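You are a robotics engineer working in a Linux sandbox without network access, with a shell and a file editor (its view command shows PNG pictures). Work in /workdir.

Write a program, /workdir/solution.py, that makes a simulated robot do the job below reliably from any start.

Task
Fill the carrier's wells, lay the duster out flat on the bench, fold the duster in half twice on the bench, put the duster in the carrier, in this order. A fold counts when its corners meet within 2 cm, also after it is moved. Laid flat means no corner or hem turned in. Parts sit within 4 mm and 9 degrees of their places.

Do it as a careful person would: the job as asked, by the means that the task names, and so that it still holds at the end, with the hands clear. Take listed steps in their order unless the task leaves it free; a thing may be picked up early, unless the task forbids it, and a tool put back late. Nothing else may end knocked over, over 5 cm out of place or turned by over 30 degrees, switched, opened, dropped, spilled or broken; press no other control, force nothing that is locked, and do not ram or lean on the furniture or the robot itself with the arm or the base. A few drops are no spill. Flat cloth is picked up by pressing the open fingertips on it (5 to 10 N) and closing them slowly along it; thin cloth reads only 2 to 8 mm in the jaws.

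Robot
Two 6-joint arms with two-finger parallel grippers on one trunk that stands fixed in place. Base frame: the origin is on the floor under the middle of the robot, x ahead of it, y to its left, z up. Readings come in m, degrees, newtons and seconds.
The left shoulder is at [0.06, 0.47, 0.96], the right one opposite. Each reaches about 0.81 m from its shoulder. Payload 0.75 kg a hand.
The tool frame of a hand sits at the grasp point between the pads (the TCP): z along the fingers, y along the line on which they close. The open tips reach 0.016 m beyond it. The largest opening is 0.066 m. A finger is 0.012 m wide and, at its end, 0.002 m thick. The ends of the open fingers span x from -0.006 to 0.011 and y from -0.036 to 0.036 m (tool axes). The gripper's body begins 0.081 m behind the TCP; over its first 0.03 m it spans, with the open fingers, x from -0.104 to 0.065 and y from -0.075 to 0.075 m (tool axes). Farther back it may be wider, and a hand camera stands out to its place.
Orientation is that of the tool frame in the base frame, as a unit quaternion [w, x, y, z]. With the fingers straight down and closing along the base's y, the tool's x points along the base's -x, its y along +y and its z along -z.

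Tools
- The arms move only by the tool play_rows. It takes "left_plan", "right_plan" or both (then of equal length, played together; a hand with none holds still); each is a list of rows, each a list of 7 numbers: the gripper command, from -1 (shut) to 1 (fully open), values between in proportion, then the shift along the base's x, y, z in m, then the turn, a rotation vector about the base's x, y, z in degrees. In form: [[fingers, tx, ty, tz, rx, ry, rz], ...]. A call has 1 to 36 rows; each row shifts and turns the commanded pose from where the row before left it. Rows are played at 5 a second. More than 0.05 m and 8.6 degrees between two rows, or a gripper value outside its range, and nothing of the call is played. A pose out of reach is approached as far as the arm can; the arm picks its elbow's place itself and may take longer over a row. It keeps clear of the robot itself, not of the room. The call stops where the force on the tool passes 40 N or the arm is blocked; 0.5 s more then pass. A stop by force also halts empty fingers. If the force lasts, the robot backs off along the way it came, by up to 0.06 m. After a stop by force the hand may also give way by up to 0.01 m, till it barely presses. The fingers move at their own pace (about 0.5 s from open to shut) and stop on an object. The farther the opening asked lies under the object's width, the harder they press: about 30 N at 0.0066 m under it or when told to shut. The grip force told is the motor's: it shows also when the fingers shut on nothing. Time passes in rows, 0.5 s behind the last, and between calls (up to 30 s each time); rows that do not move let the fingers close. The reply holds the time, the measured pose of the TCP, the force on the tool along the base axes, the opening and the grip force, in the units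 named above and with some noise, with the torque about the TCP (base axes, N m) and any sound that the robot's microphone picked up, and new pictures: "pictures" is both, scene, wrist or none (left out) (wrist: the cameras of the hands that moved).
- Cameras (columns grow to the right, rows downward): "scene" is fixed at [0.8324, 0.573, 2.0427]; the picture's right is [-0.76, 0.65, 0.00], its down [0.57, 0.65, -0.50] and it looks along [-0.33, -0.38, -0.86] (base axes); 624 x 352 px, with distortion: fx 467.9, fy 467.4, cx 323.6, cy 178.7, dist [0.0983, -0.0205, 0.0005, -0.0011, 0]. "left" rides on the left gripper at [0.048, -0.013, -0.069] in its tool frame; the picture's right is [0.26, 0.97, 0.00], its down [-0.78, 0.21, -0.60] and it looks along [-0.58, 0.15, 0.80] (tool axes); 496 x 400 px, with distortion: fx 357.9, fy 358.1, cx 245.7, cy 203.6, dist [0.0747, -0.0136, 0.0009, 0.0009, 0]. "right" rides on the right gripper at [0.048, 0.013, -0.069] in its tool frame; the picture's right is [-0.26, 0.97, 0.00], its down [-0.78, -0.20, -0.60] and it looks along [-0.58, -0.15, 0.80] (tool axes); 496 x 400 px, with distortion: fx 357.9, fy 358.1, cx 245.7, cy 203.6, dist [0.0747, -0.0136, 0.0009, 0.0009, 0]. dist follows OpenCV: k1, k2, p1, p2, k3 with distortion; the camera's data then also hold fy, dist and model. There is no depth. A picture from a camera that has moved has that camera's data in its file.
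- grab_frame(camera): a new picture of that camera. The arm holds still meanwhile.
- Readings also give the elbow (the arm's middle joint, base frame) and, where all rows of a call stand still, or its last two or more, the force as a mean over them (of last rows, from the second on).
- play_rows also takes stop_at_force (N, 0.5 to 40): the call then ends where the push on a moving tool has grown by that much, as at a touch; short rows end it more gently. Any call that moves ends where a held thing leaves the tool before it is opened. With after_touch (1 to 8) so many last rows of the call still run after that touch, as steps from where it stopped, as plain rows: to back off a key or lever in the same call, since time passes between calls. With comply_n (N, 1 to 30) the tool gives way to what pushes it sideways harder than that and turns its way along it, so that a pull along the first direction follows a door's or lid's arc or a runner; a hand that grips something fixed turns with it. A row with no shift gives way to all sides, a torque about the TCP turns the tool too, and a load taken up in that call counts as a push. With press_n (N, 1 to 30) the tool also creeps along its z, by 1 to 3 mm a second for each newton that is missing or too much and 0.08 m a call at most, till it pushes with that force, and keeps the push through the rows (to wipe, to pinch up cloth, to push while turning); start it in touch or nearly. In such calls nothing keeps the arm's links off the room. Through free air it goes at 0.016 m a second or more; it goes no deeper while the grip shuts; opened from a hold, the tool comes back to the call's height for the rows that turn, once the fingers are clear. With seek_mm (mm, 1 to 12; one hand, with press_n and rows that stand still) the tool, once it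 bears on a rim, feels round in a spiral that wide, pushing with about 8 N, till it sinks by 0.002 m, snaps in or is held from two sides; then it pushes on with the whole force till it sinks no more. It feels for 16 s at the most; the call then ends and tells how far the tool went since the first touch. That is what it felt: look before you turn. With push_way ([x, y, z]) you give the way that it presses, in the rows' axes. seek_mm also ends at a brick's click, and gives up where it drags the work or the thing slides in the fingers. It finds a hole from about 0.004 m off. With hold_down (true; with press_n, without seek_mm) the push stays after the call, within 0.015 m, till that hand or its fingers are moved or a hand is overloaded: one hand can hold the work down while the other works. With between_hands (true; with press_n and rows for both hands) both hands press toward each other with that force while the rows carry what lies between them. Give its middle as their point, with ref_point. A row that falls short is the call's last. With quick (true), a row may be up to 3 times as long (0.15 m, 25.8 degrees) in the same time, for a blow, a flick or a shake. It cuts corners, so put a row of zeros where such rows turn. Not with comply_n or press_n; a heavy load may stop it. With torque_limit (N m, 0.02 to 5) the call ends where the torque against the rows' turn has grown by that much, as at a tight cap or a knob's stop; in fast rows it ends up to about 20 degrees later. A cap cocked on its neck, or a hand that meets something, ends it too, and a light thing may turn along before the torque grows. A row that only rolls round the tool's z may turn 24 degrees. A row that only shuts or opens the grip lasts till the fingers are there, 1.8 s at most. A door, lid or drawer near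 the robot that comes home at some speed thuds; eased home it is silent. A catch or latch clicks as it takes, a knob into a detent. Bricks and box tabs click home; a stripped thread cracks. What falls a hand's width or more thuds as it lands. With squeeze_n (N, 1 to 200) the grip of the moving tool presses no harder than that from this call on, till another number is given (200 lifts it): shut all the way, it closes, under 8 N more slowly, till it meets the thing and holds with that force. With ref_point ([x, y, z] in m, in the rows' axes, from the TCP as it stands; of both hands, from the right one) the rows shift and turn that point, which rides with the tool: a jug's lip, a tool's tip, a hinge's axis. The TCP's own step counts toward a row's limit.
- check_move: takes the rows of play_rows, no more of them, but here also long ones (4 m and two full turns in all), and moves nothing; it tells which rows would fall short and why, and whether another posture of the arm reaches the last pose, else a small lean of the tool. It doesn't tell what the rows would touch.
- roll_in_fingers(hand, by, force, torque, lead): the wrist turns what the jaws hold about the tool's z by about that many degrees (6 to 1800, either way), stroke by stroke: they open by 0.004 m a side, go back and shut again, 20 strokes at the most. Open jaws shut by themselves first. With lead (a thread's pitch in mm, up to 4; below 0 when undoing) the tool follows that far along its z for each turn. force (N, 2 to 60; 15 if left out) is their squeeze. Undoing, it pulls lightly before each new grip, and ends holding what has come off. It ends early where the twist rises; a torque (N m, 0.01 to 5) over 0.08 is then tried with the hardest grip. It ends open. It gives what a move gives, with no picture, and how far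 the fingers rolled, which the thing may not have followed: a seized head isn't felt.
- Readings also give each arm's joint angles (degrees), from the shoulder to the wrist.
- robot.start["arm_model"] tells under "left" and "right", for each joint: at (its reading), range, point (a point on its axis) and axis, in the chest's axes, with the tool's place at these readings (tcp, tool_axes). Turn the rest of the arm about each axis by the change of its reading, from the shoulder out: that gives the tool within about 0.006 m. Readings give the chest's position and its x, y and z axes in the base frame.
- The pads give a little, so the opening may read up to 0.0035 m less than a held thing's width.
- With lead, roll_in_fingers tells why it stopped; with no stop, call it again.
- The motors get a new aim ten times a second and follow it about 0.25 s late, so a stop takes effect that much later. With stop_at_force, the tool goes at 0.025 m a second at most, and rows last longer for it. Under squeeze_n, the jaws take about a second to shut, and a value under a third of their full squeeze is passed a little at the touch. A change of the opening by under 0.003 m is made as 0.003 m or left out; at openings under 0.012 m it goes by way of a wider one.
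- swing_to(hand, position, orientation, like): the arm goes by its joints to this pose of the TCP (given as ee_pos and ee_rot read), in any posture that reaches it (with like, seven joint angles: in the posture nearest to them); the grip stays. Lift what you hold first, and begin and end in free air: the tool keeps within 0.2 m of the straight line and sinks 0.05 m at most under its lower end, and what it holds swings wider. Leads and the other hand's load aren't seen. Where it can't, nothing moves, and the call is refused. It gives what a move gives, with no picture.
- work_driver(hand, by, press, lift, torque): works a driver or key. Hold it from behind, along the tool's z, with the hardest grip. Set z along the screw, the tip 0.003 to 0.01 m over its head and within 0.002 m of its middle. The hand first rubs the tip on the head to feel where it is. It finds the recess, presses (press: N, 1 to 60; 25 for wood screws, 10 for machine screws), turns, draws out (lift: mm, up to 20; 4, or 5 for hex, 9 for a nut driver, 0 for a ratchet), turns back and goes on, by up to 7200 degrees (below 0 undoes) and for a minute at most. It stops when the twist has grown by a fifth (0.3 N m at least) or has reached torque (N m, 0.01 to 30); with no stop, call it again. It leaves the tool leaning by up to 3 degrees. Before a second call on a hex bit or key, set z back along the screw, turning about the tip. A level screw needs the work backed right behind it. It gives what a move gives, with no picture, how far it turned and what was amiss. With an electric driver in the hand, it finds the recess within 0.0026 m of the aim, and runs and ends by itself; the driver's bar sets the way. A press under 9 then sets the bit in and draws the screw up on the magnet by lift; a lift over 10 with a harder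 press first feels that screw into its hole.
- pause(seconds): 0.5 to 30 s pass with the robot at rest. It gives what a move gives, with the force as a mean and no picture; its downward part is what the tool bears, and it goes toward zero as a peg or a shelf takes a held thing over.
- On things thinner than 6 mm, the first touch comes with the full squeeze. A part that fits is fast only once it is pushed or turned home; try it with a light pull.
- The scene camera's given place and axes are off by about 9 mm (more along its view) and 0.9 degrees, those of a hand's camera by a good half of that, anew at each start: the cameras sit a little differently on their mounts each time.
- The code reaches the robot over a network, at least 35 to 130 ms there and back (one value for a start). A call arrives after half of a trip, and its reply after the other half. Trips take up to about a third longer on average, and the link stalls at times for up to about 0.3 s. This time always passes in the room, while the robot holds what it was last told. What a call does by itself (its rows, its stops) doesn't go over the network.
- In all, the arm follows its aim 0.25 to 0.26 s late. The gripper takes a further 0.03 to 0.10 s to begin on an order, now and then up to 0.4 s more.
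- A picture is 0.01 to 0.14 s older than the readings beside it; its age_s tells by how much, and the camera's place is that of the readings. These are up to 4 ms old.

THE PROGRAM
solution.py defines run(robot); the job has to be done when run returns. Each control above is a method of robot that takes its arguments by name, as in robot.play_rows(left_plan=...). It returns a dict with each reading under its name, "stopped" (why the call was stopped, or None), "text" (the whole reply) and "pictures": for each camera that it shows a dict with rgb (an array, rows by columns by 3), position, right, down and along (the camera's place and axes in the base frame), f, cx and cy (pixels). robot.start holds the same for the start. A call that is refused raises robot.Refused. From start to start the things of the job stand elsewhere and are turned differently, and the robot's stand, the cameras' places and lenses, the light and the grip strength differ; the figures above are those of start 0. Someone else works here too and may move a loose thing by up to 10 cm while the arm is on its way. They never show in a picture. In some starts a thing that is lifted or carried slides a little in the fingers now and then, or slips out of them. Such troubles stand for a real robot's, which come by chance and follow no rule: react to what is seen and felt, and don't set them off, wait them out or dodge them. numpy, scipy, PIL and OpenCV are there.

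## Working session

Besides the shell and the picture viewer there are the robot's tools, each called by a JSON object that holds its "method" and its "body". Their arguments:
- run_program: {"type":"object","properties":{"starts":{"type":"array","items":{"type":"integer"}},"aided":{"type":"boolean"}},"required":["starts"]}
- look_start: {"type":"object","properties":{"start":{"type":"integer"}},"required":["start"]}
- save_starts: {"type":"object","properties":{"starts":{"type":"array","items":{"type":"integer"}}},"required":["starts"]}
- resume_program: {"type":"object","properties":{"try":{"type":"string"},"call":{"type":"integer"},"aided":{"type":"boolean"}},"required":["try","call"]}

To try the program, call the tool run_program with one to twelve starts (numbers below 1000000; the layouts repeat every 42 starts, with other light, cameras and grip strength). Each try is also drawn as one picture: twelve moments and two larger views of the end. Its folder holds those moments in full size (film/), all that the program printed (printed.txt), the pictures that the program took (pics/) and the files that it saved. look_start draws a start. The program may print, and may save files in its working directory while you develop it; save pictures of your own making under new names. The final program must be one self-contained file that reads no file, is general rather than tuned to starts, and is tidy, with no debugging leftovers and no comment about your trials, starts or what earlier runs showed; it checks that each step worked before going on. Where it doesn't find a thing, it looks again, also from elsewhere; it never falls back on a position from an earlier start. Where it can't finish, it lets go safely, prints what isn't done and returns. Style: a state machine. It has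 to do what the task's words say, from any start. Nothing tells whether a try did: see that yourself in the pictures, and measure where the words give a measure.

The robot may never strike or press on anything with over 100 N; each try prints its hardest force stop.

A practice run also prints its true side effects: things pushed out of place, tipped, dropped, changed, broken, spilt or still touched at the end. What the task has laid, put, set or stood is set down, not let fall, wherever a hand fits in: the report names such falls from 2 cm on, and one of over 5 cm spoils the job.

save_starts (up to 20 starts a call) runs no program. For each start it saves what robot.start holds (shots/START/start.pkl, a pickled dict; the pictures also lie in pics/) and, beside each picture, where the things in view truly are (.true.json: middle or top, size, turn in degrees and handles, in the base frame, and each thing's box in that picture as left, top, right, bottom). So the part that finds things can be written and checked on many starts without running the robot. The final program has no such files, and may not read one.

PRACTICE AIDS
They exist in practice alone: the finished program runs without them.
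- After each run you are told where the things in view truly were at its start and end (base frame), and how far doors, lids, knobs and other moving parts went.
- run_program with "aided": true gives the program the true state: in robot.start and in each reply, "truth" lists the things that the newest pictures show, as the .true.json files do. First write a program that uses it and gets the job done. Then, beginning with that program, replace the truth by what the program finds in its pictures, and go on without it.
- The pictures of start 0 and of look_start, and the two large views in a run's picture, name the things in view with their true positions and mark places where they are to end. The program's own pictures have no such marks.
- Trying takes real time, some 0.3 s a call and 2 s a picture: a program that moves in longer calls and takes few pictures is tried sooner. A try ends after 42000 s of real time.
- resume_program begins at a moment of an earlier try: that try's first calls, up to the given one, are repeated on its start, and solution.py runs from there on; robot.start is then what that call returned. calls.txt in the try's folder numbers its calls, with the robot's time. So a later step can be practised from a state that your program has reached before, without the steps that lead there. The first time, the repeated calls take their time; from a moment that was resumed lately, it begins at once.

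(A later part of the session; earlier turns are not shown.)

View /workdir/dev/v.png

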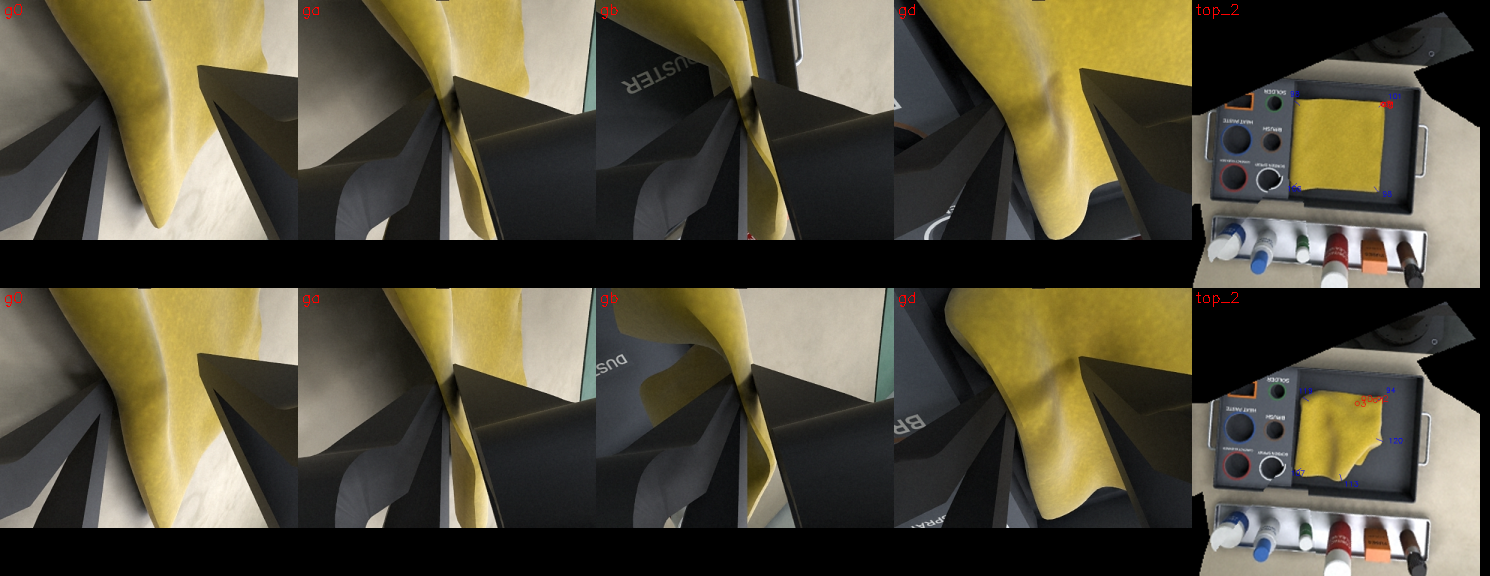

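```bash
cd /workdir; ls dev ck; cat dev/a_core.py
```

```text
ck:
cal_0.pkl
cal_1.pkl
cal_34.pkl
drag_1.pkl
fold1_1.pkl
fold1b_1.pkl
fold2_1.pkl
fold2a_1.pkl
fold2b_1.pkl
hang1.pkl
hang_1.pkl
hold1_1.pkl
k1.pkl
k1_1.pkl
k2.pkl
k2_1.pkl
k3.pkl
k3_1.pkl
k4.pkl
k4_1.pkl
k5_1.pkl
k6_1.pkl
kite_1.pkl
lay1_1.pkl
packet_1.pkl
strip_1.pkl
two_1.pkl
variant

dev:
__pycache__
a_core.py
cal.pkl
cal2.pkl
crop.py
d_setup.py
devutil.py
e_cloth.py
f_flat.py
geo.py
lib0.py
m0.png
m1.png
m2.png
m3.png
mont.py
mp.py
rings.py
show.sh
shown.sh
t1.py
t10.py
t11.py
t12.py
t13.py
t14.py
t2.py
t3.py
t4.py
t5.py
t6.py
t7.py
t8.py
t9.py
tab.py
v.png
x_cloth.py
x_cloth_old.py
import cv2
import numpy as np
from scipy import ndimage
from scipy.optimize import least_squares
from scipy.spatial.transform import Rotation

BENCH = 0.740       # height of the bench's top
UP = np.array([0.0, 0.0, 1.0])
OPENING = 0.066     # of the fully open fingers
TIP = np.array([0.003, 0.0, 0.016])     # middle of the fingertips, in the tool frame


class Setback(Exception):
    """A step did not work out."""


# ---------------------------------------------------------------- geometry

def turn(vector):
    """Rotation matrix of a rotation vector (radians)."""
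    return cv2.Rodrigues(np.asarray(vector, float))[0]


def turn_of(matrix):
    """Rotation vector (radians) of a rotation matrix."""
    return Rotation.from_matrix(matrix).as_rotvec()


def spin(degrees):
    return turn(UP * np.radians(degrees))


def pose(rotation=None, position=(0, 0, 0)):
    frame = np.eye(4)
    if rotation is not None:
        frame[:3, :3] = rotation
    frame[:3, 3] = position
    return frame


def shifted(frame, shift):
    return pose(frame[:3, :3], frame[:3, 3] + shift)


def nudged(frame, step):
    """The frame turned about its own origin by step[:3] and shifted by step[3:]."""
    return pose(turn(step[:3]) @ frame[:3, :3], frame[:3, 3] + step[3:])


def gap(frame, goal):
    """The step with which nudged() takes frame to goal."""
    return np.r_[turn_of(goal[:3, :3] @ frame[:3, :3].T), goal[:3, 3] - frame[:3, 3]]


def apply(frame, points):
    return np.asarray(points, float) @ frame[:3, :3].T + frame[:3, 3]


def inverse(frame):
    return pose(frame[:3, :3].T, -frame[:3, :3].T @ frame[:3, 3])


def length(vector):
    return np.linalg.norm(vector, axis=-1)


def unit(vector):
    return vector / np.maximum(length(vector), 1e-12)[..., None]


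def bearing(vector):
    return np.degrees(np.arctan2(vector[1], vector[0]))


def way(degrees):
    return spin(degrees)[:, 0]


def wrap(degrees, period=360):
    return (degrees + period / 2) % period - period / 2


def at_height(point, height):
    return np.array([point[0], point[1], height])


def hand(yaw, lean=0.0, toward=None):
    """Fingers down with the camera looking along yaw; then the tips lean toward a bearing."""
    axis = np.cross(way(yaw if toward is None else toward), UP)
    return turn(axis * np.radians(lean)) @ spin(yaw) @ np.diag([-1.0, 1.0, -1.0])


def holding(rotation, point, local=TIP):
    """The tool pose that brings a point of the tool to a point in the room."""
    return pose(rotation, np.asarray(point, float) - rotation @ local)


def between(first, last, count):
    step = gap(first, last)
    return [nudged(first, step * (i + 1) / count) for i in range(count)]


def soften(errors, scale):
    """Errors whose squares make a robust cost."""
    return np.sign(errors) * np.sqrt(np.log1p((errors / scale) ** 2)) * scale


# ---------------------------------------------------------------- pictures

class View:
    """A picture with its lens and the place it was taken from."""

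    def __init__(self, picture):
        self.rgb = np.asarray(picture["rgb"], np.float32)
        u, _, vt = np.linalg.svd(np.array([picture[k] for k in ("right", "down", "along")], float).T)
        self.told = self.pose = pose(u @ vt, picture["position"])
        self.focal = np.array([picture["f"], picture.get("fy", picture["f"])], float)
        self.centre = np.array([picture["cx"], picture["cy"]], float)
        self.dist = np.array(picture.get("dist", np.zeros(5)), float)
        self.size = np.array(self.rgb.shape[1::-1])
        self.clear = np.ones(self.rgb.shape[:2], bool)      # not hidden by the fingers
        self.joints = self.tool = None

    @property
    def eye(self):
        return self.pose[:3, 3]

    def pixels(self, points, camera=None):
        local = apply(inverse(self.pose if camera is None else camera), points)
        x, y = np.moveaxis(local[..., :2] / np.maximum(local[..., 2:], 1e-3), -1, 0)
        k1, k2, p1, p2, k3 = self.dist
        r2 = np.minimum(x * x + y * y, 2.0)
        k = 1 + r2 * (k1 + r2 * (k2 + r2 * k3))
        bent = [x * k + 2 * p1 * x * y + p2 * (r2 + 2 * x * x), y * k + p1 * (r2 + 2 * y * y) + 2 * p2 * x * y]
        return np.clip(np.stack(bent, -1) * self.focal + self.centre, -1e4, 1e4)

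    def rays(self, pixels):
        """Directions of pixels in the camera's frame."""
        lens = np.array([[self.focal[0], 0, self.centre[0]], [0, self.focal[1], self.centre[1]], [0, 0, 1]])
        flat = cv2.undistortPoints(np.asarray(pixels, float).reshape(-1, 1, 2), lens, self.dist).reshape(-1, 2)
        return np.c_[flat, np.ones(len(flat))]

    def on_level(self, pixels, height):
        rays = self.rays(pixels) @ self.pose[:3, :3].T
        return self.eye + rays * ((height - self.eye[2]) / np.minimum(rays[:, 2], -1e-3))[:, None]

    def sees(self, pixels):
        inside = ((pixels >= 2) & (pixels <= self.size - 3)).all(-1)
        index = np.clip(np.rint(pixels), 0, self.size - 1).astype(int)
        return inside & self.clear[index[..., 1], index[..., 0]]


def sample(image, pixels):
    return ndimage.map_coordinates(image, [pixels[..., 1], pixels[..., 0]], order=1, mode="nearest")


def blur(image, sigma):
    return cv2.GaussianBlur(image, (0, 0), sigma)


def peaks(scores):
    """Place (fractional index) and height of each row's highest score."""
    rows, best = np.arange(len(scores)), scores[:, 1:-1].argmax(1) + 1
    a, b, c = scores[rows, best - 1], scores[rows, best], scores[rows, best + 1]
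    return best + np.clip(0.5 * (a - c) / np.minimum(a - 2 * b + c, -1e-6), -1, 1), b


class Grid:
    """A level raster over the bench; rows run along x, columns along y."""

    def __init__(self, low, high, step):
        self.low, self.step = np.array(low[:2], float), step
        self.shape = tuple(np.ceil((np.array(high[:2]) - self.low) / step).astype(int))

    def points(self, height):
        cells = np.moveaxis(np.indices(self.shape), 0, -1)
        return np.concatenate([self.place(cells), np.full(self.shape + (1,), height)], -1)

    def place(self, cells):
        return self.low + np.asarray(cells) * self.step

    def cells(self, points):
        return (np.asarray(points)[..., :2] - self.low) / self.step

    def unwarp(self, view, image, height):
        """The image as seen from straight above, and where the view covers it."""
        pixels = view.pixels(self.points(height)).astype(np.float32)
        flat = cv2.remap(image, pixels[..., 0], pixels[..., 1], cv2.INTER_LINEAR, borderMode=cv2.BORDER_REPLICATE)
        return flat, view.sees(pixels)


# ---------------------------------------------------------------- the fingers in a hand's picture

def finger_corners(width):
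    """Near and far corner of each fingertip, in the tool frame."""
    return np.array([[x, side * width / 2, 0.016] for side in (1, -1) for x in (0.0089, -0.0016)])


def finger_edges(width):
    """For each finger its near side, its end and its far side, as (from, to) in the tool frame."""
    corners, edges = finger_corners(width).reshape(2, 2, 3), []
    for side, (near, far) in zip((1, -1), corners):
        edges += [(near, near + 0.024 * np.array([0.222, 0.37 * side, -1])), (near, far),
                  (far, far + 0.03 * np.array([-0.313, 0.075 * side, -1]))]
    return np.array(edges)


def hide_fingers(view, width):
    hidden = np.zeros(view.clear.shape, np.uint8)
    camera = inverse(view.tool) @ view.pose
    for near, _, far in finger_edges(width).reshape(2, 3, 2, 3):
        tips, sides = view.pixels(np.array([near, far]), camera).transpose(1, 0, 2)
        ends = tips + 900 * unit(sides - tips)
        outline = np.array([ends[0], tips[0], tips[1], ends[1]]).astype(np.int32)
        cv2.fillPoly(hidden, [outline], 1)
    view.clear = cv2.dilate(hidden, np.ones((7, 7), np.uint8)) == 0


def find_fingertips(view, mount, width):
    """Rays to the four corners of the fingertips, or None where the background hides them."""
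    light = blur(view.rgb.mean(2), 0.8)
    edges = finger_edges(width)
    points = edges[:, :1] + np.linspace(0.12, 0.88, 12)[None, :, None] * (edges[:, 1:] - edges[:, :1])

    def outline(step):
        pixels = view.pixels(points, nudged(mount, step))
        normals = unit(pixels[:, -1] - pixels[:, 0])[:, ::-1] * [1, -1]
        inside = pixels.reshape(2, -1, 2).mean(1).repeat(3, 0)
        normals *= np.sign(((pixels.mean(1) - inside) * normals).sum(1))[:, None]
        return pixels.reshape(-1, 2), normals.repeat(12, 0)

    step = np.zeros(6)
    for span in (45, 25, 12, 6, 4):
        pixels, normals = outline(step)
        offsets = np.arange(-span - 1, span + 1.01, 0.5)
        values = sample(light, pixels[:, None] + offsets[None, :, None] * normals[:, None])
        index, rise = peaks(values[:, 4:] - values[:, :-4])
        found, good = pixels + (index * 0.5 - span)[:, None] * normals, rise > 12

        def misfit(trial):
            guess, across = outline(trial)
            errors = ((guess - found) * across).sum(1) * good
            return np.r_[soften(errors, span / 5) / 0.5, trial[:3] / 0.015, trial[3:] / 0.006]
        step = least_squares(misfit, step, method="lm").x
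    lines = []
    for edge, usable in zip(found.reshape(6, 12, 2), good.reshape(6, 12)):
        if usable.sum() < 8:
            return None
        rays = view.rays(edge[usable])
        dx, dy, x, y = cv2.fitLine(np.float32(rays[:, :2] * 400), cv2.DIST_HUBER, 0.3, 1e-3, 1e-3).ravel()
        lines.append(np.array([-dy, dx, (dy * x - dx * y) / 400]))
        if np.median(abs(rays @ lines[-1])) > 0.001:
            return None
    rays = np.array([np.cross(lines[i], lines[i + 1]) for i in (0, 1, 3, 4)])
    rays /= rays[:, 2:]
    fitted = apply(inverse(nudged(mount, step)), finger_corners(width))
    return rays if abs(fitted / fitted[:, 2:] - rays).max() < 0.007 else None


# ---------------------------------------------------------------- the carrier

DECK = 0.025        # height of the wells' deck over the bench
FLOOR = 0.004       # of the wells' and the compartment's floor
WELLS = {           # in the carrier's frame: middle, half sizes of the painted ring, weights of its colour
    "screen spray": ((0.073, -0.079), (0.0211, 0), (0.2, 0.2, 0.2)),
    "contact cleaner": ((0.073, -0.1414), (0.0238, 0), (1, -0.5, -0.5)),
    "dusting brush": ((0.004, -0.079), (0.0172, 0), (1, 0, -1)),
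    "heat paste": ((0.004, -0.1414), (0.0273, 0), (-1, 0, 1)),
    "solder dispenser": ((-0.065, -0.079), (0.0148, 0), (-0.6, 1, -0.4)),
    "fuse pack": ((-0.065, -0.1414), (0.0136, 0.0234), (0.5, 0, -0.5)),
}
WELLS_MIDDLE = np.array([0.004, -0.110, DECK])
COMPARTMENT = np.array([0.0, 0.065, FLOOR])


def carrier_at(x, y, yaw):
    return pose(turn(UP * yaw), (x, y, BENCH))


def well_ring(name):
    """Points along a well's ring and their outward normals, in the carrier's frame."""
    middle, (a, b), _ = WELLS[name]
    if b:
        long, short = np.linspace(-0.8, 0.8, 12), np.linspace(-0.7, 0.7, 8)
        points = np.r_[np.c_[np.full(12, a), long * b], np.c_[short * a, np.full(8, b)]]
        normals = np.r_[np.tile([1.0, 0], (12, 1)), np.tile([0, 1.0], (8, 1))]
        points, normals = np.r_[points, -points], np.r_[normals, -normals]
    else:
        angles = np.arange(40) * np.pi / 20
        normals = np.c_[np.cos(angles), np.sin(angles)]
        points = a * normals
    return np.c_[points + middle, np.full(40, DECK)], np.c_[normals, np.zeros(40)]


def ring_colour(view, name):
    return view.rgb @ np.float32(WELLS[name][2])


def search_carrier(view, low, high, yaws):
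    """The carrier's frame, as it seems in this view, where the pattern of the rings fits best."""
    grid = Grid(low, high, 0.002)
    ridges = {}
    for name in WELLS:
        flat, seen = grid.unwarp(view, ring_colour(view, name), BENCH + DECK)
        ridge = blur(flat, 0.8) - blur(flat, 2.0)
        ridges[name] = np.clip(ridge, -2.5, 2.5) * seen
    best, found = -np.inf, None
    for scale in (0.9, 0.95, 1.0, 1.05, 1.1):
        def response(name, yaw):
            kernel = np.zeros((37, 37), np.float32)
            ring = (well_ring(name)[0] - [*WELLS[name][0], DECK]) @ spin(yaw).T * scale / grid.step
            np.add.at(kernel, tuple(np.rint(ring[:, :2] + 18).astype(int).T), 1 / len(ring))
            return cv2.filter2D(ridges[name], -1, kernel, borderType=cv2.BORDER_CONSTANT)
        discs = {name: cv2.dilate(response(name, 0), np.ones((3, 3))) for name in WELLS if not WELLS[name][1][1]}
        for yaw in yaws:
            total = 0
            for name, (middle, _, _) in WELLS.items():
                scores = discs[name] if name in discs else cv2.dilate(response(name, yaw), np.ones((3, 3)))
                offset = spin(yaw)[:2, :2] @ (middle - WELLS_MIDDLE[:2]) * scale / grid.step
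                total = total + cv2.warpAffine(scores, np.float32([[1, 0, -offset[1]], [0, 1, -offset[0]]]),
                                               scores.shape[::-1])
            total = blur(total, 1.0)
            if total.max() > best:
                best, found = total.max(), (scale, yaw, np.unravel_index(total.argmax(), total.shape))
    scale, yaw, cell = found
    middle = view.eye + (at_height(grid.place(cell), BENCH + DECK) - view.eye) / scale
    return holding(spin(yaw), middle, WELLS_MIDDLE), best


def fit_rings(view, carrier, spans=(0.008, 0.004, 0.002, 0.0015), trust=(0.1, 0.05)):
    """The camera's pose in the carrier's frame, its weight matrix and how many ring points agree."""
    prior = camera = inverse(carrier) @ view.pose
    colours = {name: blur(ring_colour(view, name), 0.8) for name in WELLS}
    fine, side = 0.00025, 12
    for span in spans:
        marks, normals, rays = [], [], []
        offsets = np.arange(-span - side * fine, span + (side + 0.5) * fine, fine)
        for name in WELLS:
            points, outward = well_ring(name)
            pixels = view.pixels(points[:, None] + offsets[None, :, None] * outward[:, None], camera)
            values = ndimage.uniform_filter1d(sample(colours[name], pixels), 5, axis=1)
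            middle, inner, outer = values[:, side:-side], values[:, :-2 * side], values[:, 2 * side:]
            index, _ = peaks(ndimage.gaussian_filter1d(middle - (inner + outer) / 2, 2, axis=1))
            height = (middle - np.maximum(inner, outer))[np.arange(40), np.rint(index).astype(int)]
< truncated 19 characters >view.sees(pixels).all(1) & (height > max(4, 0.35 * np.percentile(height, 80)))
            if good.any():
                marks.append(points[good])
                normals.append(outward[good])
                rays.append(view.rays(view.pixels(points + (index * fine - span)[:, None] * outward, camera)[good]))
        if sum(map(len, marks)) < 30:
            return None, None, 0
        marks, normals, rays = np.vstack(marks), np.vstack(normals), np.vstack(rays)

        def errors(step):
            trial = nudged(camera, step)
            sight = rays @ trial[:3, :3].T
            run = (DECK - trial[2, 3]) / sight[:, 2]
            return ((trial[:3, 3] + sight * run[:, None] - marks) * normals).sum(1) / run * view.focal[0]

        def misfit(step):
            return np.r_[soften(errors(step), span * 300) / 0.25, gap(prior, nudged(camera, step)) / np.repeat(trust, 3)]
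        fit = least_squares(misfit, np.zeros(6), method="lm")
        agreeing = int((abs(errors(fit.x)) < 0.7).sum())
        camera = nudged(camera, fit.x)
    spread = np.linalg.inv(fit.jac.T @ fit.jac) + np.diag(np.repeat([0.002, 0.0005], 3) ** 2)
    return camera, np.linalg.cholesky(np.linalg.inv(spread)).T, agreeing


# ---------------------------------------------------------------- the arms

class Arm:
    """One arm: its kinematics, the errors of its readings and the slack in its joints."""

    JOINTS = [0, 1, 3, 4, 5, 6]
    # Unknowns: joint offsets, base shift, camera mount (turn, shift), joint gains.
    SPREAD = np.r_[np.radians([1, 1, 1, 3, 3, 3]), 0.008, 0.008, 0.004, [0.008] * 3, [0.005] * 3, [0.01] * 6]
    TYPICAL = np.radians([0, 10, 95, 0, 70, 0])

    def __init__(self, side, start):
        self.side = side
        model = start["arm_model"][side]
        chest = pose(np.array(start["chest axes"], float).T, start["chest position"])
        self.zero = np.radians(model["at"])[self.JOINTS]
        self.limits = np.radians(model["range"])[self.JOINTS]
        self.axes = unit(np.array(model["axis"])[self.JOINTS] @ chest[:3, :3].T)
        self.pivots = apply(chest, np.array(model["point"])[self.JOINTS])
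        u, _, vt = np.linalg.svd(np.array(model["tool_axes"]).T)
        self.rest = chest @ pose(u @ vt, model["tcp"])
        self.shoulder = self.pivots[1]
        self.span = length(self.pivots[2] - self.pivots[1]) + length(self.pivots[4] - self.pivots[2])
        self.wrist = apply(inverse(self.rest), self.pivots[4])
        self.errors = np.zeros(len(self.SPREAD))
        self.slack = np.zeros(6)
        self.grip = 1.0
        self.read(start)
        self.mount = inverse(self.chain(self.joints)[0]) @ View(start["pictures"][side]).told

    def read(self, reply):
        w, x, y, z = reply[self.side + "_ee_rot"]
        told = pose(Rotation.from_quat([x, y, z, w]).as_matrix(), reply[self.side + "_ee_pos"])
        self.joints = self.solve(told, np.radians(reply[self.side + "_joint angles"])[self.JOINTS])
        self.width = reply[self.side + "_gripper_width"]
        self.force = np.array(reply.get(self.side + "_mean force", reply[self.side + "_ft_force"]))

    def chain(self, joints):
        """The tool's pose at these joint angles, and its Jacobian."""
        frame, axes, pivots = np.eye(4), np.empty((6, 3)), np.empty((6, 3))
        for i in range(6):
            axes[i], pivots[i] = frame[:3, :3] @ self.axes[i], apply(frame, self.pivots[i])
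            rotation = turn(self.axes[i] * (joints[i] - self.zero[i]))
            frame = frame @ pose(rotation, self.pivots[i] - rotation @ self.pivots[i])
        tool = frame @ self.rest
        return tool, np.c_[axes, np.cross(axes, tool[:3, 3] - pivots)].T

    def solve(self, tool, joints):
        for _ in range(25):
            frame, jacobian = self.chain(joints)
            miss = gap(frame, tool)
            if abs(miss).max() < 1e-5:
                break
            step = np.linalg.solve(jacobian.T @ jacobian + 1e-5 * np.eye(6), jacobian.T @ miss)
            joints = joints + step * min(1.0, 0.4 / abs(step).max())
        return joints

    def true_joints(self, joints, errors):
        return joints + errors[:6] + errors[15:] * (joints - self.TYPICAL)

    def tool_at(self, joints, errors=None):
        """Where the tool truly is when the joints read so."""
        errors = self.errors if errors is None else errors
        return shifted(self.chain(self.true_joints(joints, errors))[0], errors[6:9])

    def joints_for(self, tool, near):
        offsets, gains = self.errors[:6], self.errors[15:]
        joints = self.solve(shifted(tool, -self.errors[6:9]), self.true_joints(near, self.errors))
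        return (joints - offsets + gains * self.TYPICAL) / (1 + gains)

    @property
    def tool(self):
        return self.tool_at(self.joints)

    @property
    def tip(self):
        return apply(self.tool, TIP)

    def camera_at(self, view, errors=None):
        errors = self.errors if errors is None else errors
        mount = inverse(self.chain(view.joints)[0]) @ view.told
        return self.tool_at(view.joints, errors) @ nudged(mount, errors[9:15])

    def toward(self, point):
        return bearing(np.asarray(point)[:2] - self.shoulder[:2])

    def stretch(self, tool):
        """How much of its length the arm needs for this pose."""
        return length(apply(tool, self.wrist) - self.errors[6:9] - self.shoulder) / self.span

    def allows(self, joints):
        """Within the joints' ranges, and with the wrist well away from lying straight."""
        margin = np.radians(5)
        return bool((joints > self.limits[:, 0] + margin).all() and (joints < self.limits[:, 1] - margin).all()
                    and abs(joints[3]) < np.radians(90) and joints[4] > np.radians(12))

    def posture(self, tool):
        """The joint readings for a pose, or None if it is out of reach."""
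        if not 0.33 < self.stretch(tool) < 0.975:
            return None
        heading = self.toward(apply(tool, self.wrist)) * self.axes[0][2]
        roll = wrap(self.toward(tool[:3, 3]) - bearing(tool[:3, 1]) + 90) * self.axes[0][2]
        joints = self.joints_for(tool, self.TYPICAL + np.radians([heading, 0, 0, 0, 0, roll]))
        return joints if abs(gap(self.tool_at(joints), tool)).max() < 1e-3 and self.allows(joints) else None

    def reaches(self, tool):
        return self.posture(tool) is not None

    def route(self, first, goal):
        """Poses along the way to a goal: a straight line if the joints can follow it, else by the joints."""
        last = self.posture(goal)
        line, joints = between(self.tool_at(first), goal, 12), [first]
        for tool in line:
            joints.append(self.joints_for(tool, joints[-1]))
        straight = (all(map(self.allows, joints[2:])) and max(map(self.stretch, line)) < 0.985
                    and abs(np.diff(joints, axis=0)).max() < 0.5)
        if last is None or straight and abs(joints[-1] - last).max() < 0.01:
            return np.array(joints)
        return np.linspace(first, last, 13)

    def aiming(self, rotation, point, distance, spot=(0.0, -0.1)):
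        """The tool pose that shows a point, at this distance, between the fingers."""
        mount = nudged(self.mount, self.errors[9:15])
        return holding(rotation, point, apply(mount, distance * unit(np.array([*spot, 1.0]))))

    def friction(self):
        """By how much each joint trails its command; the shoulder's share grows with the reach."""
        reach = length(self.tip[:2] - self.shoulder[:2])
        return np.radians([0.18, 0.25 + 1.15 * reach, 0.4, 0.2, 0.25, 0.2])

    def rows(self, tools, grips):
        """Rows that take the tool through these true poses, allowing for the joints' friction."""
        joints, slack, friction = self.joints, self.slack, self.friction()
        command, rows = self.chain(joints + slack)[0], []
        for tool, grip in zip(tools, grips):
            if tool is not None:
                goal = self.joints_for(tool, joints)
                urge = np.clip((goal - joints) / np.radians(0.08), -1, 1)
                slack = slack + abs(urge) ** 2 * (np.sign(urge) * friction - slack)
                joints = goal
            step = gap(command, self.chain(joints + slack)[0])
            step /= max(1.0, length(step[:3]) / np.radians(8.5), length(step[3:]) / 0.049)
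            command = nudged(command, step)
            rows.append([float(v) for v in (grip, *step[3:], *np.degrees(step[:3]))])
        return rows, (self.joints, joints + slack, slack)

    def catch_up(self, before, aim, slack):
        """After a move: a joint that was dragged along trails by its friction, the others by what is left."""
        friction = self.friction()
        dragged = (self.joints - before) * np.sign(slack) > np.radians(0.15)
        self.slack = np.clip(np.where(dragged, slack, aim - self.joints), -friction, friction)


class Rig:
    """Both arms and the cameras, in true coordinates."""

    def __init__(self, robot):
        self.robot = robot
        self.left, self.right = Arm("left", robot.start), Arm("right", robot.start)
        self.arms = [self.left, self.right]
        self.reply = robot.start

    def other(self, arm):
        return self.left if arm is self.right else self.right

    def take(self, reply):
        self.reply = reply
        for arm in self.arms:
            arm.read(reply)

    def play(self, paths, grips=None, **options):
        """Play poses (None: stand still) row by row. Returns why it was stopped, or None."""
        count = max(map(len, paths.values()))
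        for first in range(0, count, 36):
            plans, aims = {}, {}
            for arm, path in paths.items():
                tools = (list(path) + [None] * count)[:count][first:first + 36]
                orders = np.broadcast_to((grips or {}).get(arm, arm.grip), count)[first:first + 36]
                plans[arm.side + "_plan"], aims[arm] = arm.rows(tools, orders)
                arm.grip = float(orders[-1])
            self.take(self.robot.play_rows(**plans, **options))
            for arm, aim in aims.items():
                arm.catch_up(*aim)
                if "measured one" in (self.reply["stopped"] or ""):
                    arm.slack = np.zeros(6)
            if self.reply["stopped"] or "out of reach" in self.reply["text"]:
                return self.reply["stopped"] or "out of reach"
        return None

    def move(self, goals, speed=0.15, **options):
        """Take each arm along straight lines through its poses, all in step."""
        goals = {arm: way_ if isinstance(way_, list) else [way_] for arm, way_ in goals.items()}
        paths, joints = {arm: [] for arm in goals}, {arm: arm.joints for arm in goals}
        for leg in zip(*goals.values()):
            routes = {arm: arm.route(joints[arm], goal) for arm, goal in zip(goals, leg)}
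            count = 1
            for arm, route in routes.items():
                tools = [arm.tool_at(j) for j in route]
                steps = np.array([gap(a, b) for a, b in zip(tools, tools[1:])])
                need = np.maximum(length(steps[:, 3:]) / min(speed / 5, 0.042), length(steps[:, :3]) / np.radians(7))
                count = max(count, int(np.ceil(need.max() * len(need))))
            for arm, route in routes.items():
                shares = np.arange(1, count + 1) / count * (len(route) - 1)
                along = np.array([np.interp(shares, np.arange(len(route)), column) for column in route.T]).T
                paths[arm] += [arm.tool_at(j) for j in along]
                joints[arm] = route[-1]
        return self.play(paths, **options)

    def settle(self, goals, within=0.001, tries=5):
        """Correct what friction and sag have left."""
        for _ in range(tries):
            misses = [gap(arm.tool, goal) for arm, goal in goals.items()]
            if all(length(m[3:]) < within and length(m[:3]) < within * 8 for m in misses):
                return
            if self.play({arm: [goal, None] for arm, goal in goals.items()}):
                return

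    def set_grip(self, arm, width, **options):
        self.play({arm: [None] * 3}, {arm: np.clip(2 * width / OPENING - 1, -1, 1)}, **options)

    def look(self, arm):
        reply = self.robot.play_rows(**{arm.side + "_plan": [[arm.grip, 0, 0, 0, 0, 0, 0]]}, pictures="wrist")
        self.take(reply)
        view = View(reply["pictures"][arm.side])
        view.joints, view.tool = arm.joints, arm.tool
        view.pose = arm.camera_at(view)
        hide_fingers(view, arm.width)
        return view

    def look_scene(self):
        return View(self.robot.grab_frame(camera="scene")["pictures"]["scene"])


class Calibration:
    """Finds the errors of the arms' readings, and the carrier, from views of its rings."""

    def __init__(self, rig):
        self.rig = rig
        self.sightings, self.fingertips = [], {}
        self.place = None       # x, y and yaw of the carrier

    @property
    def carrier(self):
        return carrier_at(*self.place)

    def add_fingertips(self, arm, view):
        rays = find_fingertips(view, arm.mount, arm.width)
        if rays is not None:
            self.fingertips[arm] = (rays, arm.width)
            self.solve()
        return rays is not None

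    def add_rings(self, arm, view, low, high, yaws):
        seeming, _ = search_carrier(view, low, high, yaws)
        camera, weight, agreeing = fit_rings(view, seeming)
        if agreeing < 100 or length(turn_of((view.pose @ inverse(camera))[:3, :3])[:2]) > np.radians(12):
            return False
        if self.place is None:
            seeming = view.pose @ inverse(camera)
            self.place = np.array([*seeming[:2, 3], np.radians(bearing(seeming[:3, 0]))])
        self.sightings.append((arm, view, camera, weight))
        self.solve()
        return True

    def solve(self):
        arms, count = self.rig.arms, len(Arm.SPREAD)
        before = np.zeros(3) if self.place is None else self.place

        def misfit(unknowns):
            errors = dict(zip(arms, unknowns[3:].reshape(2, count)))
            into = inverse(carrier_at(*unknowns[:3]))
            terms = [unknowns[:3] - before] + [errors[arm] / Arm.SPREAD for arm in arms]
            for arm, view, camera, weight in self.sightings:
                terms.append(soften(weight @ gap(camera, into @ arm.camera_at(view, errors[arm])), 4))
            for arm, (rays, width) in self.fingertips.items():
                corners = apply(inverse(nudged(arm.mount, errors[arm][9:15])), finger_corners(width))
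                terms.append(((corners / corners[:, 2:] - rays)[:, :2] / 0.002).ravel())
            return np.concatenate(terms)
        fit = least_squares(misfit, np.r_[before, arms[0].errors, arms[1].errors], method="lm", xtol=1e-4, ftol=1e-4)
        for arm, errors in zip(arms, fit.x[3:].reshape(2, count)):
            arm.errors = errors
        if self.place is not None:
            self.place = fit.x[:3]
        self.misfit = fit.fun
```

```bash
cd /workdir; cat dev/d_setup.py dev/e_cloth.py
```

```text
from a_core import *


# ---------------------------------------------------------------- getting ready

def park(rig, *arms):
    """Take the hands up, then back beside the shoulders."""
    goals = {}
    for arm in arms:
        side = np.sign(arm.shoulder[1])
        rest = pose(hand(10 * side), (arm.shoulder[0] + 0.27, arm.shoulder[1] + 0.06 * side, BENCH + 0.27))
        lifted = shifted(arm.tool, UP * max(0.0, BENCH + 0.2 - arm.tool[2, 3]))
        while arm.stretch(lifted) > 0.97:
            lifted = shifted(lifted, -0.01 * way(arm.toward(lifted[:3, 3])))
        goals[arm] = [lifted, rest]
    rig.move(goals, speed=0.2)


def viewpoint(arm, point, distance, yaw=0.0, lean=0.0, sway=0.0, floor=BENCH + 0.15, spot=(0.0, -0.1)):
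    """A pose within reach that shows the point, as near as may be to the one asked for."""
    toward = arm.toward(point)
    for more in range(0, 70, 4):
        for sign in (1, -1):
            for farther in (0.0, 0.04, 0.08, 0.12, 0.18):
                rotation = turn(way(toward) * np.radians(sway)) @ hand(toward + yaw, lean + sign * more, toward)
                tool = arm.aiming(rotation, point, distance + farther, spot)
                if tool[2, 3] > floor and rotation[2, 2] < -0.6 and arm.reaches(tool):
                    return tool
    raise Setback("no pose shows that place")


def calibrate_fingers(rig, calibration, arm):
    """Find the camera's place on the hand, from the fingertips against the bare bench."""
    side = np.sign(arm.shoulder[1])
    for x, y, yaw in ((0.55, 0.1, 0), (0.56, 0.25, -20), (0.5, 0.0, -40), (0.5, 0.4, 0), (0.55, 0.0, 20)):
        place = (x, y * side + (0.0 if side > 0 else -0.2), BENCH + 0.19)
        tool = pose(hand(arm.toward(place) + yaw * side, 12), place)
        if arm.reaches(tool):
            rig.move({arm: tool}, speed=0.2)
            if calibration.add_fingertips(arm, rig.look(arm)):
                return
    raise Setback("the fingertips are not seen")


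def guess_carrier(rig):
    """Roughly where the carrier stands: from the scene camera, else from the right hand's."""
    low, high = (0.15, -0.8), (0.85, 0.5)
    carrier, score = search_carrier(rig.look_scene(), low, high, range(-180, 180, 4))
    if score > 8:
        return carrier
    for x, y in ((0.4, -0.35), (0.4, -0.15), (0.4, -0.55), (0.6, -0.35), (0.6, -0.1), (0.4, 0.05)):
        rig.move({rig.right: viewpoint(rig.right, (x, y, BENCH), 0.42, lean=-15)}, speed=0.2)
        carrier, score = search_carrier(rig.look(rig.right), low, high, range(-180, 180, 4))
        if score > 9.5:
            return carrier
    raise Setback("the carrier is not found")


def calibrate_arm(rig, calibration, arm, carrier, angles):
    """Look at the wells' rings from several sides."""
    seen = 0
    for distance, yaw, lean, sway in angles:
        if calibration.place is not None:
            carrier = calibration.carrier
        middle, heading = apply(carrier, WELLS_MIDDLE), bearing(carrier[:3, 0])
        rig.move({arm: viewpoint(arm, middle, distance, yaw, lean, sway, spot=(0.0, -0.15))}, speed=0.2)
        seen += calibration.add_rings(arm, rig.look(arm), middle - 0.22, middle + 0.22, heading + np.arange(-12, 13, 4))
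    if seen < 3:
        raise Setback("the wells' rings are not seen")


RIGHT_ANGLES = ((0.32, -10, -15, 0), (0.26, -70, -10, 15), (0.26, -20, 20, -15), (0.26, 40, -5, -12),
                (0.24, 0, -30, 10), (0.25, -35, 5, 25), (0.24, -10, 0, 0))
LEFT_ANGLES = ((0.32, 0, 0, 0), (0.32, -35, 0, 0), (0.32, 30, 0, 0), (0.36, 0, 15, 20), (0.3, -10, 10, -20))
from d_setup import *


# ---------------------------------------------------------------- seeing the duster

def yellowness(view):
    """Above zero where the picture shows the duster's colour."""
    red, green, blue = np.moveaxis(blur(view.rgb, 0.7), -1, 0)
    hue = np.minimum(green - 0.62 * red, 1.08 * red - green) / (green + 12)
    strength = (green - blue) / (green + 20)
    pale = view.clear & (strength < 0.27) & (hue > 0) & (green > 90)
    bench = np.percentile(strength[pale], 70) if pale.sum() > 500 else 0.17
    return np.minimum(strength - bench - 0.13, 2 * hue)


class Outline:
    """The duster from straight above, pieced together from views."""

    def __init__(self, middle, half, step=0.002, height=BENCH + 0.003):
        self.grid, self.height = Grid(middle[:2] - half, middle[:2] + half, step), height
        self.colour = np.full(self.grid.shape, -0.2, np.float32)
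        self.known = np.zeros(self.grid.shape, bool)
        self.mask = self.known.copy()
        self.rim = np.zeros((0, 3))

    def add(self, view):
        colour, seen = self.grid.unwarp(view, yellowness(view), self.height)
        fresh = seen & ~self.known
        self.colour[fresh], self.known = colour[fresh], self.known | seen
        patches, count = ndimage.label(ndimage.binary_opening(self.colour > 0))
        if count:
            self.mask = ndimage.binary_fill_holes(patches == np.bincount(patches.ravel())[1:].argmax() + 1)
            contour = max(cv2.findContours(np.uint8(self.mask), cv2.RETR_EXTERNAL, cv2.CHAIN_APPROX_NONE)[0], key=len)
            self.cells = contour[:, 0, ::-1]
            self.rim = np.c_[self.grid.place(self.cells), np.full(len(contour), BENCH)]
        return self

    @property
    def area(self):
        return self.mask.sum() * self.grid.step ** 2

    @property
    def middle(self):
        return at_height(self.grid.place(np.argwhere(self.mask).mean(0)), BENCH)

    def depth(self, points):
        """How far inside the outline these points lie."""
        field = ndimage.distance_transform_edt(self.mask) - ndimage.distance_transform_edt(~self.mask)
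        return sample(field, self.grid.cells(np.atleast_2d(points))[..., ::-1]) * self.grid.step

    def unseen(self):
        """The middle of the longest stretch where the duster runs out of the views, or None."""
        edges, count = ndimage.label(self.mask & ndimage.binary_dilation(~self.known, iterations=2), np.ones((3, 3)))
        if not count:
            return None
        cells = np.argwhere(edges == np.bincount(edges.ravel())[1:].argmax() + 1)
        return at_height(self.grid.place(cells.mean(0)), BENCH)

    def tips(self, reach=0.03):
        """Corners of the outline as (point, inward direction, angle)."""
        along = np.r_[0, np.cumsum(length(np.diff(self.rim, axis=0, append=self.rim[:1])))]

        def at(distances):
            return np.stack([np.interp(distances, along[:-1], c, period=along[-1]) for c in self.rim.T], -1)
        back, ahead = unit(at(along[:-1] - reach) - self.rim), unit(at(along[:-1] + reach) - self.rim)
        angles = np.degrees(np.arccos(np.clip((back * ahead).sum(1), -1, 1)))
        inward = unit(back + ahead)
        hidden = ndimage.binary_dilation(~self.known, iterations=3)[tuple(self.cells.T)]
        angles[hidden | (self.depth(self.rim + inward * reach / 3) < 0)] = 180
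        sharpest = ndimage.minimum_filter1d(angles, int(reach / self.grid.step) | 1, mode="wrap")
        return [(self.rim[i], inward[i], angles[i]) for i in np.flatnonzero((angles == sharpest) & (angles < 135))]


def survey(rig, arm, expected):
    """Look until the whole outline of the duster has been seen."""
    outline, aim = Outline(expected, 0.55), expected
    for sway in (0, 0, 0, 15, -15, 0):
        rig.move({arm: overhead(arm, aim, 0.46, sway)}, speed=0.3, grips={arm: 1})
        outline.add(rig.look(arm))
        if outline.area < 0.002:
            raise Setback("the duster is not there")
        edge = outline.unseen()
        if edge is None:
            return outline
        aim = edge + 0.04 * unit(edge - outline.middle)
    raise Setback("the duster's outline is partly hidden")


# ---------------------------------------------------------------- handling the duster

def yaw_of(arm):
    return bearing(arm.tool[:3, 1]) - 90


def easiest(arm, tools):
    """The first pose well within reach, else the first within reach at all."""
    tools = [tool for tool in tools if arm.reaches(tool)]
    return next((tool for tool in tools if arm.stretch(tool) < 0.93), min(tools, key=arm.stretch, default=None))


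def aloft(arm, point, yaw):
    """A pose with the fingertips at a point in the air, leaning as far as the reach needs."""
    most = 50 + 600 * np.clip(point[2] - BENCH - 0.01, 0, 0.06)
    tool = easiest(arm, [holding(hand(yaw, lean, arm.toward(point)), point) for lean in np.arange(0, most, 5)])
    if tool is None:
        raise Setback("a place is out of reach")
    return tool


def astride(arm, point, closing, freedom=45):
    """A pose with both fingertips on the bench, closing along a bearing as nearly as reach allows."""
    toward = arm.toward(point)
    for change in sorted(range(-freedom, freedom + 1, 15), key=abs):
        yaw = toward + wrap(closing + 90 + change - toward, 180)
        tool = easiest(arm, [holding(hand(yaw, lean), point) for lean in range(0, 46, 5)])
        if tool is not None:
            return tool
    raise Setback("a place on the duster is out of reach")


def clear_of_bench(arm, height=0.12):
    return aloft(arm, at_height(arm.tip, max(arm.tip[2], BENCH + height)), yaw_of(arm))


def overhead(arm, point, distance, yaw=0.0):
    """A pose that shows a point from as steeply above as the arm can reach."""
    toward, best = arm.toward(point), None
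    for spot in (-0.15, -0.3):
        for lean in range(-25, 45, 5):
            tool = arm.aiming(hand(toward + yaw, lean, toward), point, distance, (0.0, spot))
            steepness = unit(apply(tool, arm.mount[:3, 3]) - point)[2] + 0.1 * spot
            if (best is None or steepness > best[0]) and tool[2, 3] > BENCH + 0.09 and arm.stretch(tool) < 0.95 \
                    and arm.reaches(tool):
                best = steepness, tool
    return viewpoint(arm, point, distance) if best is None else best[1]


def close_look(rig, arm, point, closing, opening):
    """The outline round a point, from just above it."""
    rig.move({arm: [clear_of_bench(arm), overhead(arm, point, 0.24)]}, speed=0.25, grips={arm: 1})
    return Outline(point, 0.09, 0.001).add(rig.look(arm))


def pinch(rig, arm, point, closing, opening, force=7):
    """Press the open fingertips on the cloth and gather it between them."""
    tool = astride(arm, at_height(point, BENCH), closing)
    rig.move({arm: [shifted(tool, UP * 0.08), shifted(tool, UP * 0.045)]}, grips={arm: 2 * opening / OPENING - 1})
    rig.move({arm: shifted(tool, UP * 0.025)}, speed=0.08)
    rig.move({arm: shifted(tool, UP * 0.008)}, speed=0.06)
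    rig.play({arm: [None] * 6}, press_n=force, push_way=[0, 0, -1])
    widths = np.r_[np.arange(opening - 0.005, 0.006, -0.005), 0, 0]
    if rig.play({arm: [None] * len(widths)}, {arm: 2 * widths / OPENING - 1}, press_n=force, push_way=[0, 0, -1]):
        rig.set_grip(arm, 0)
```

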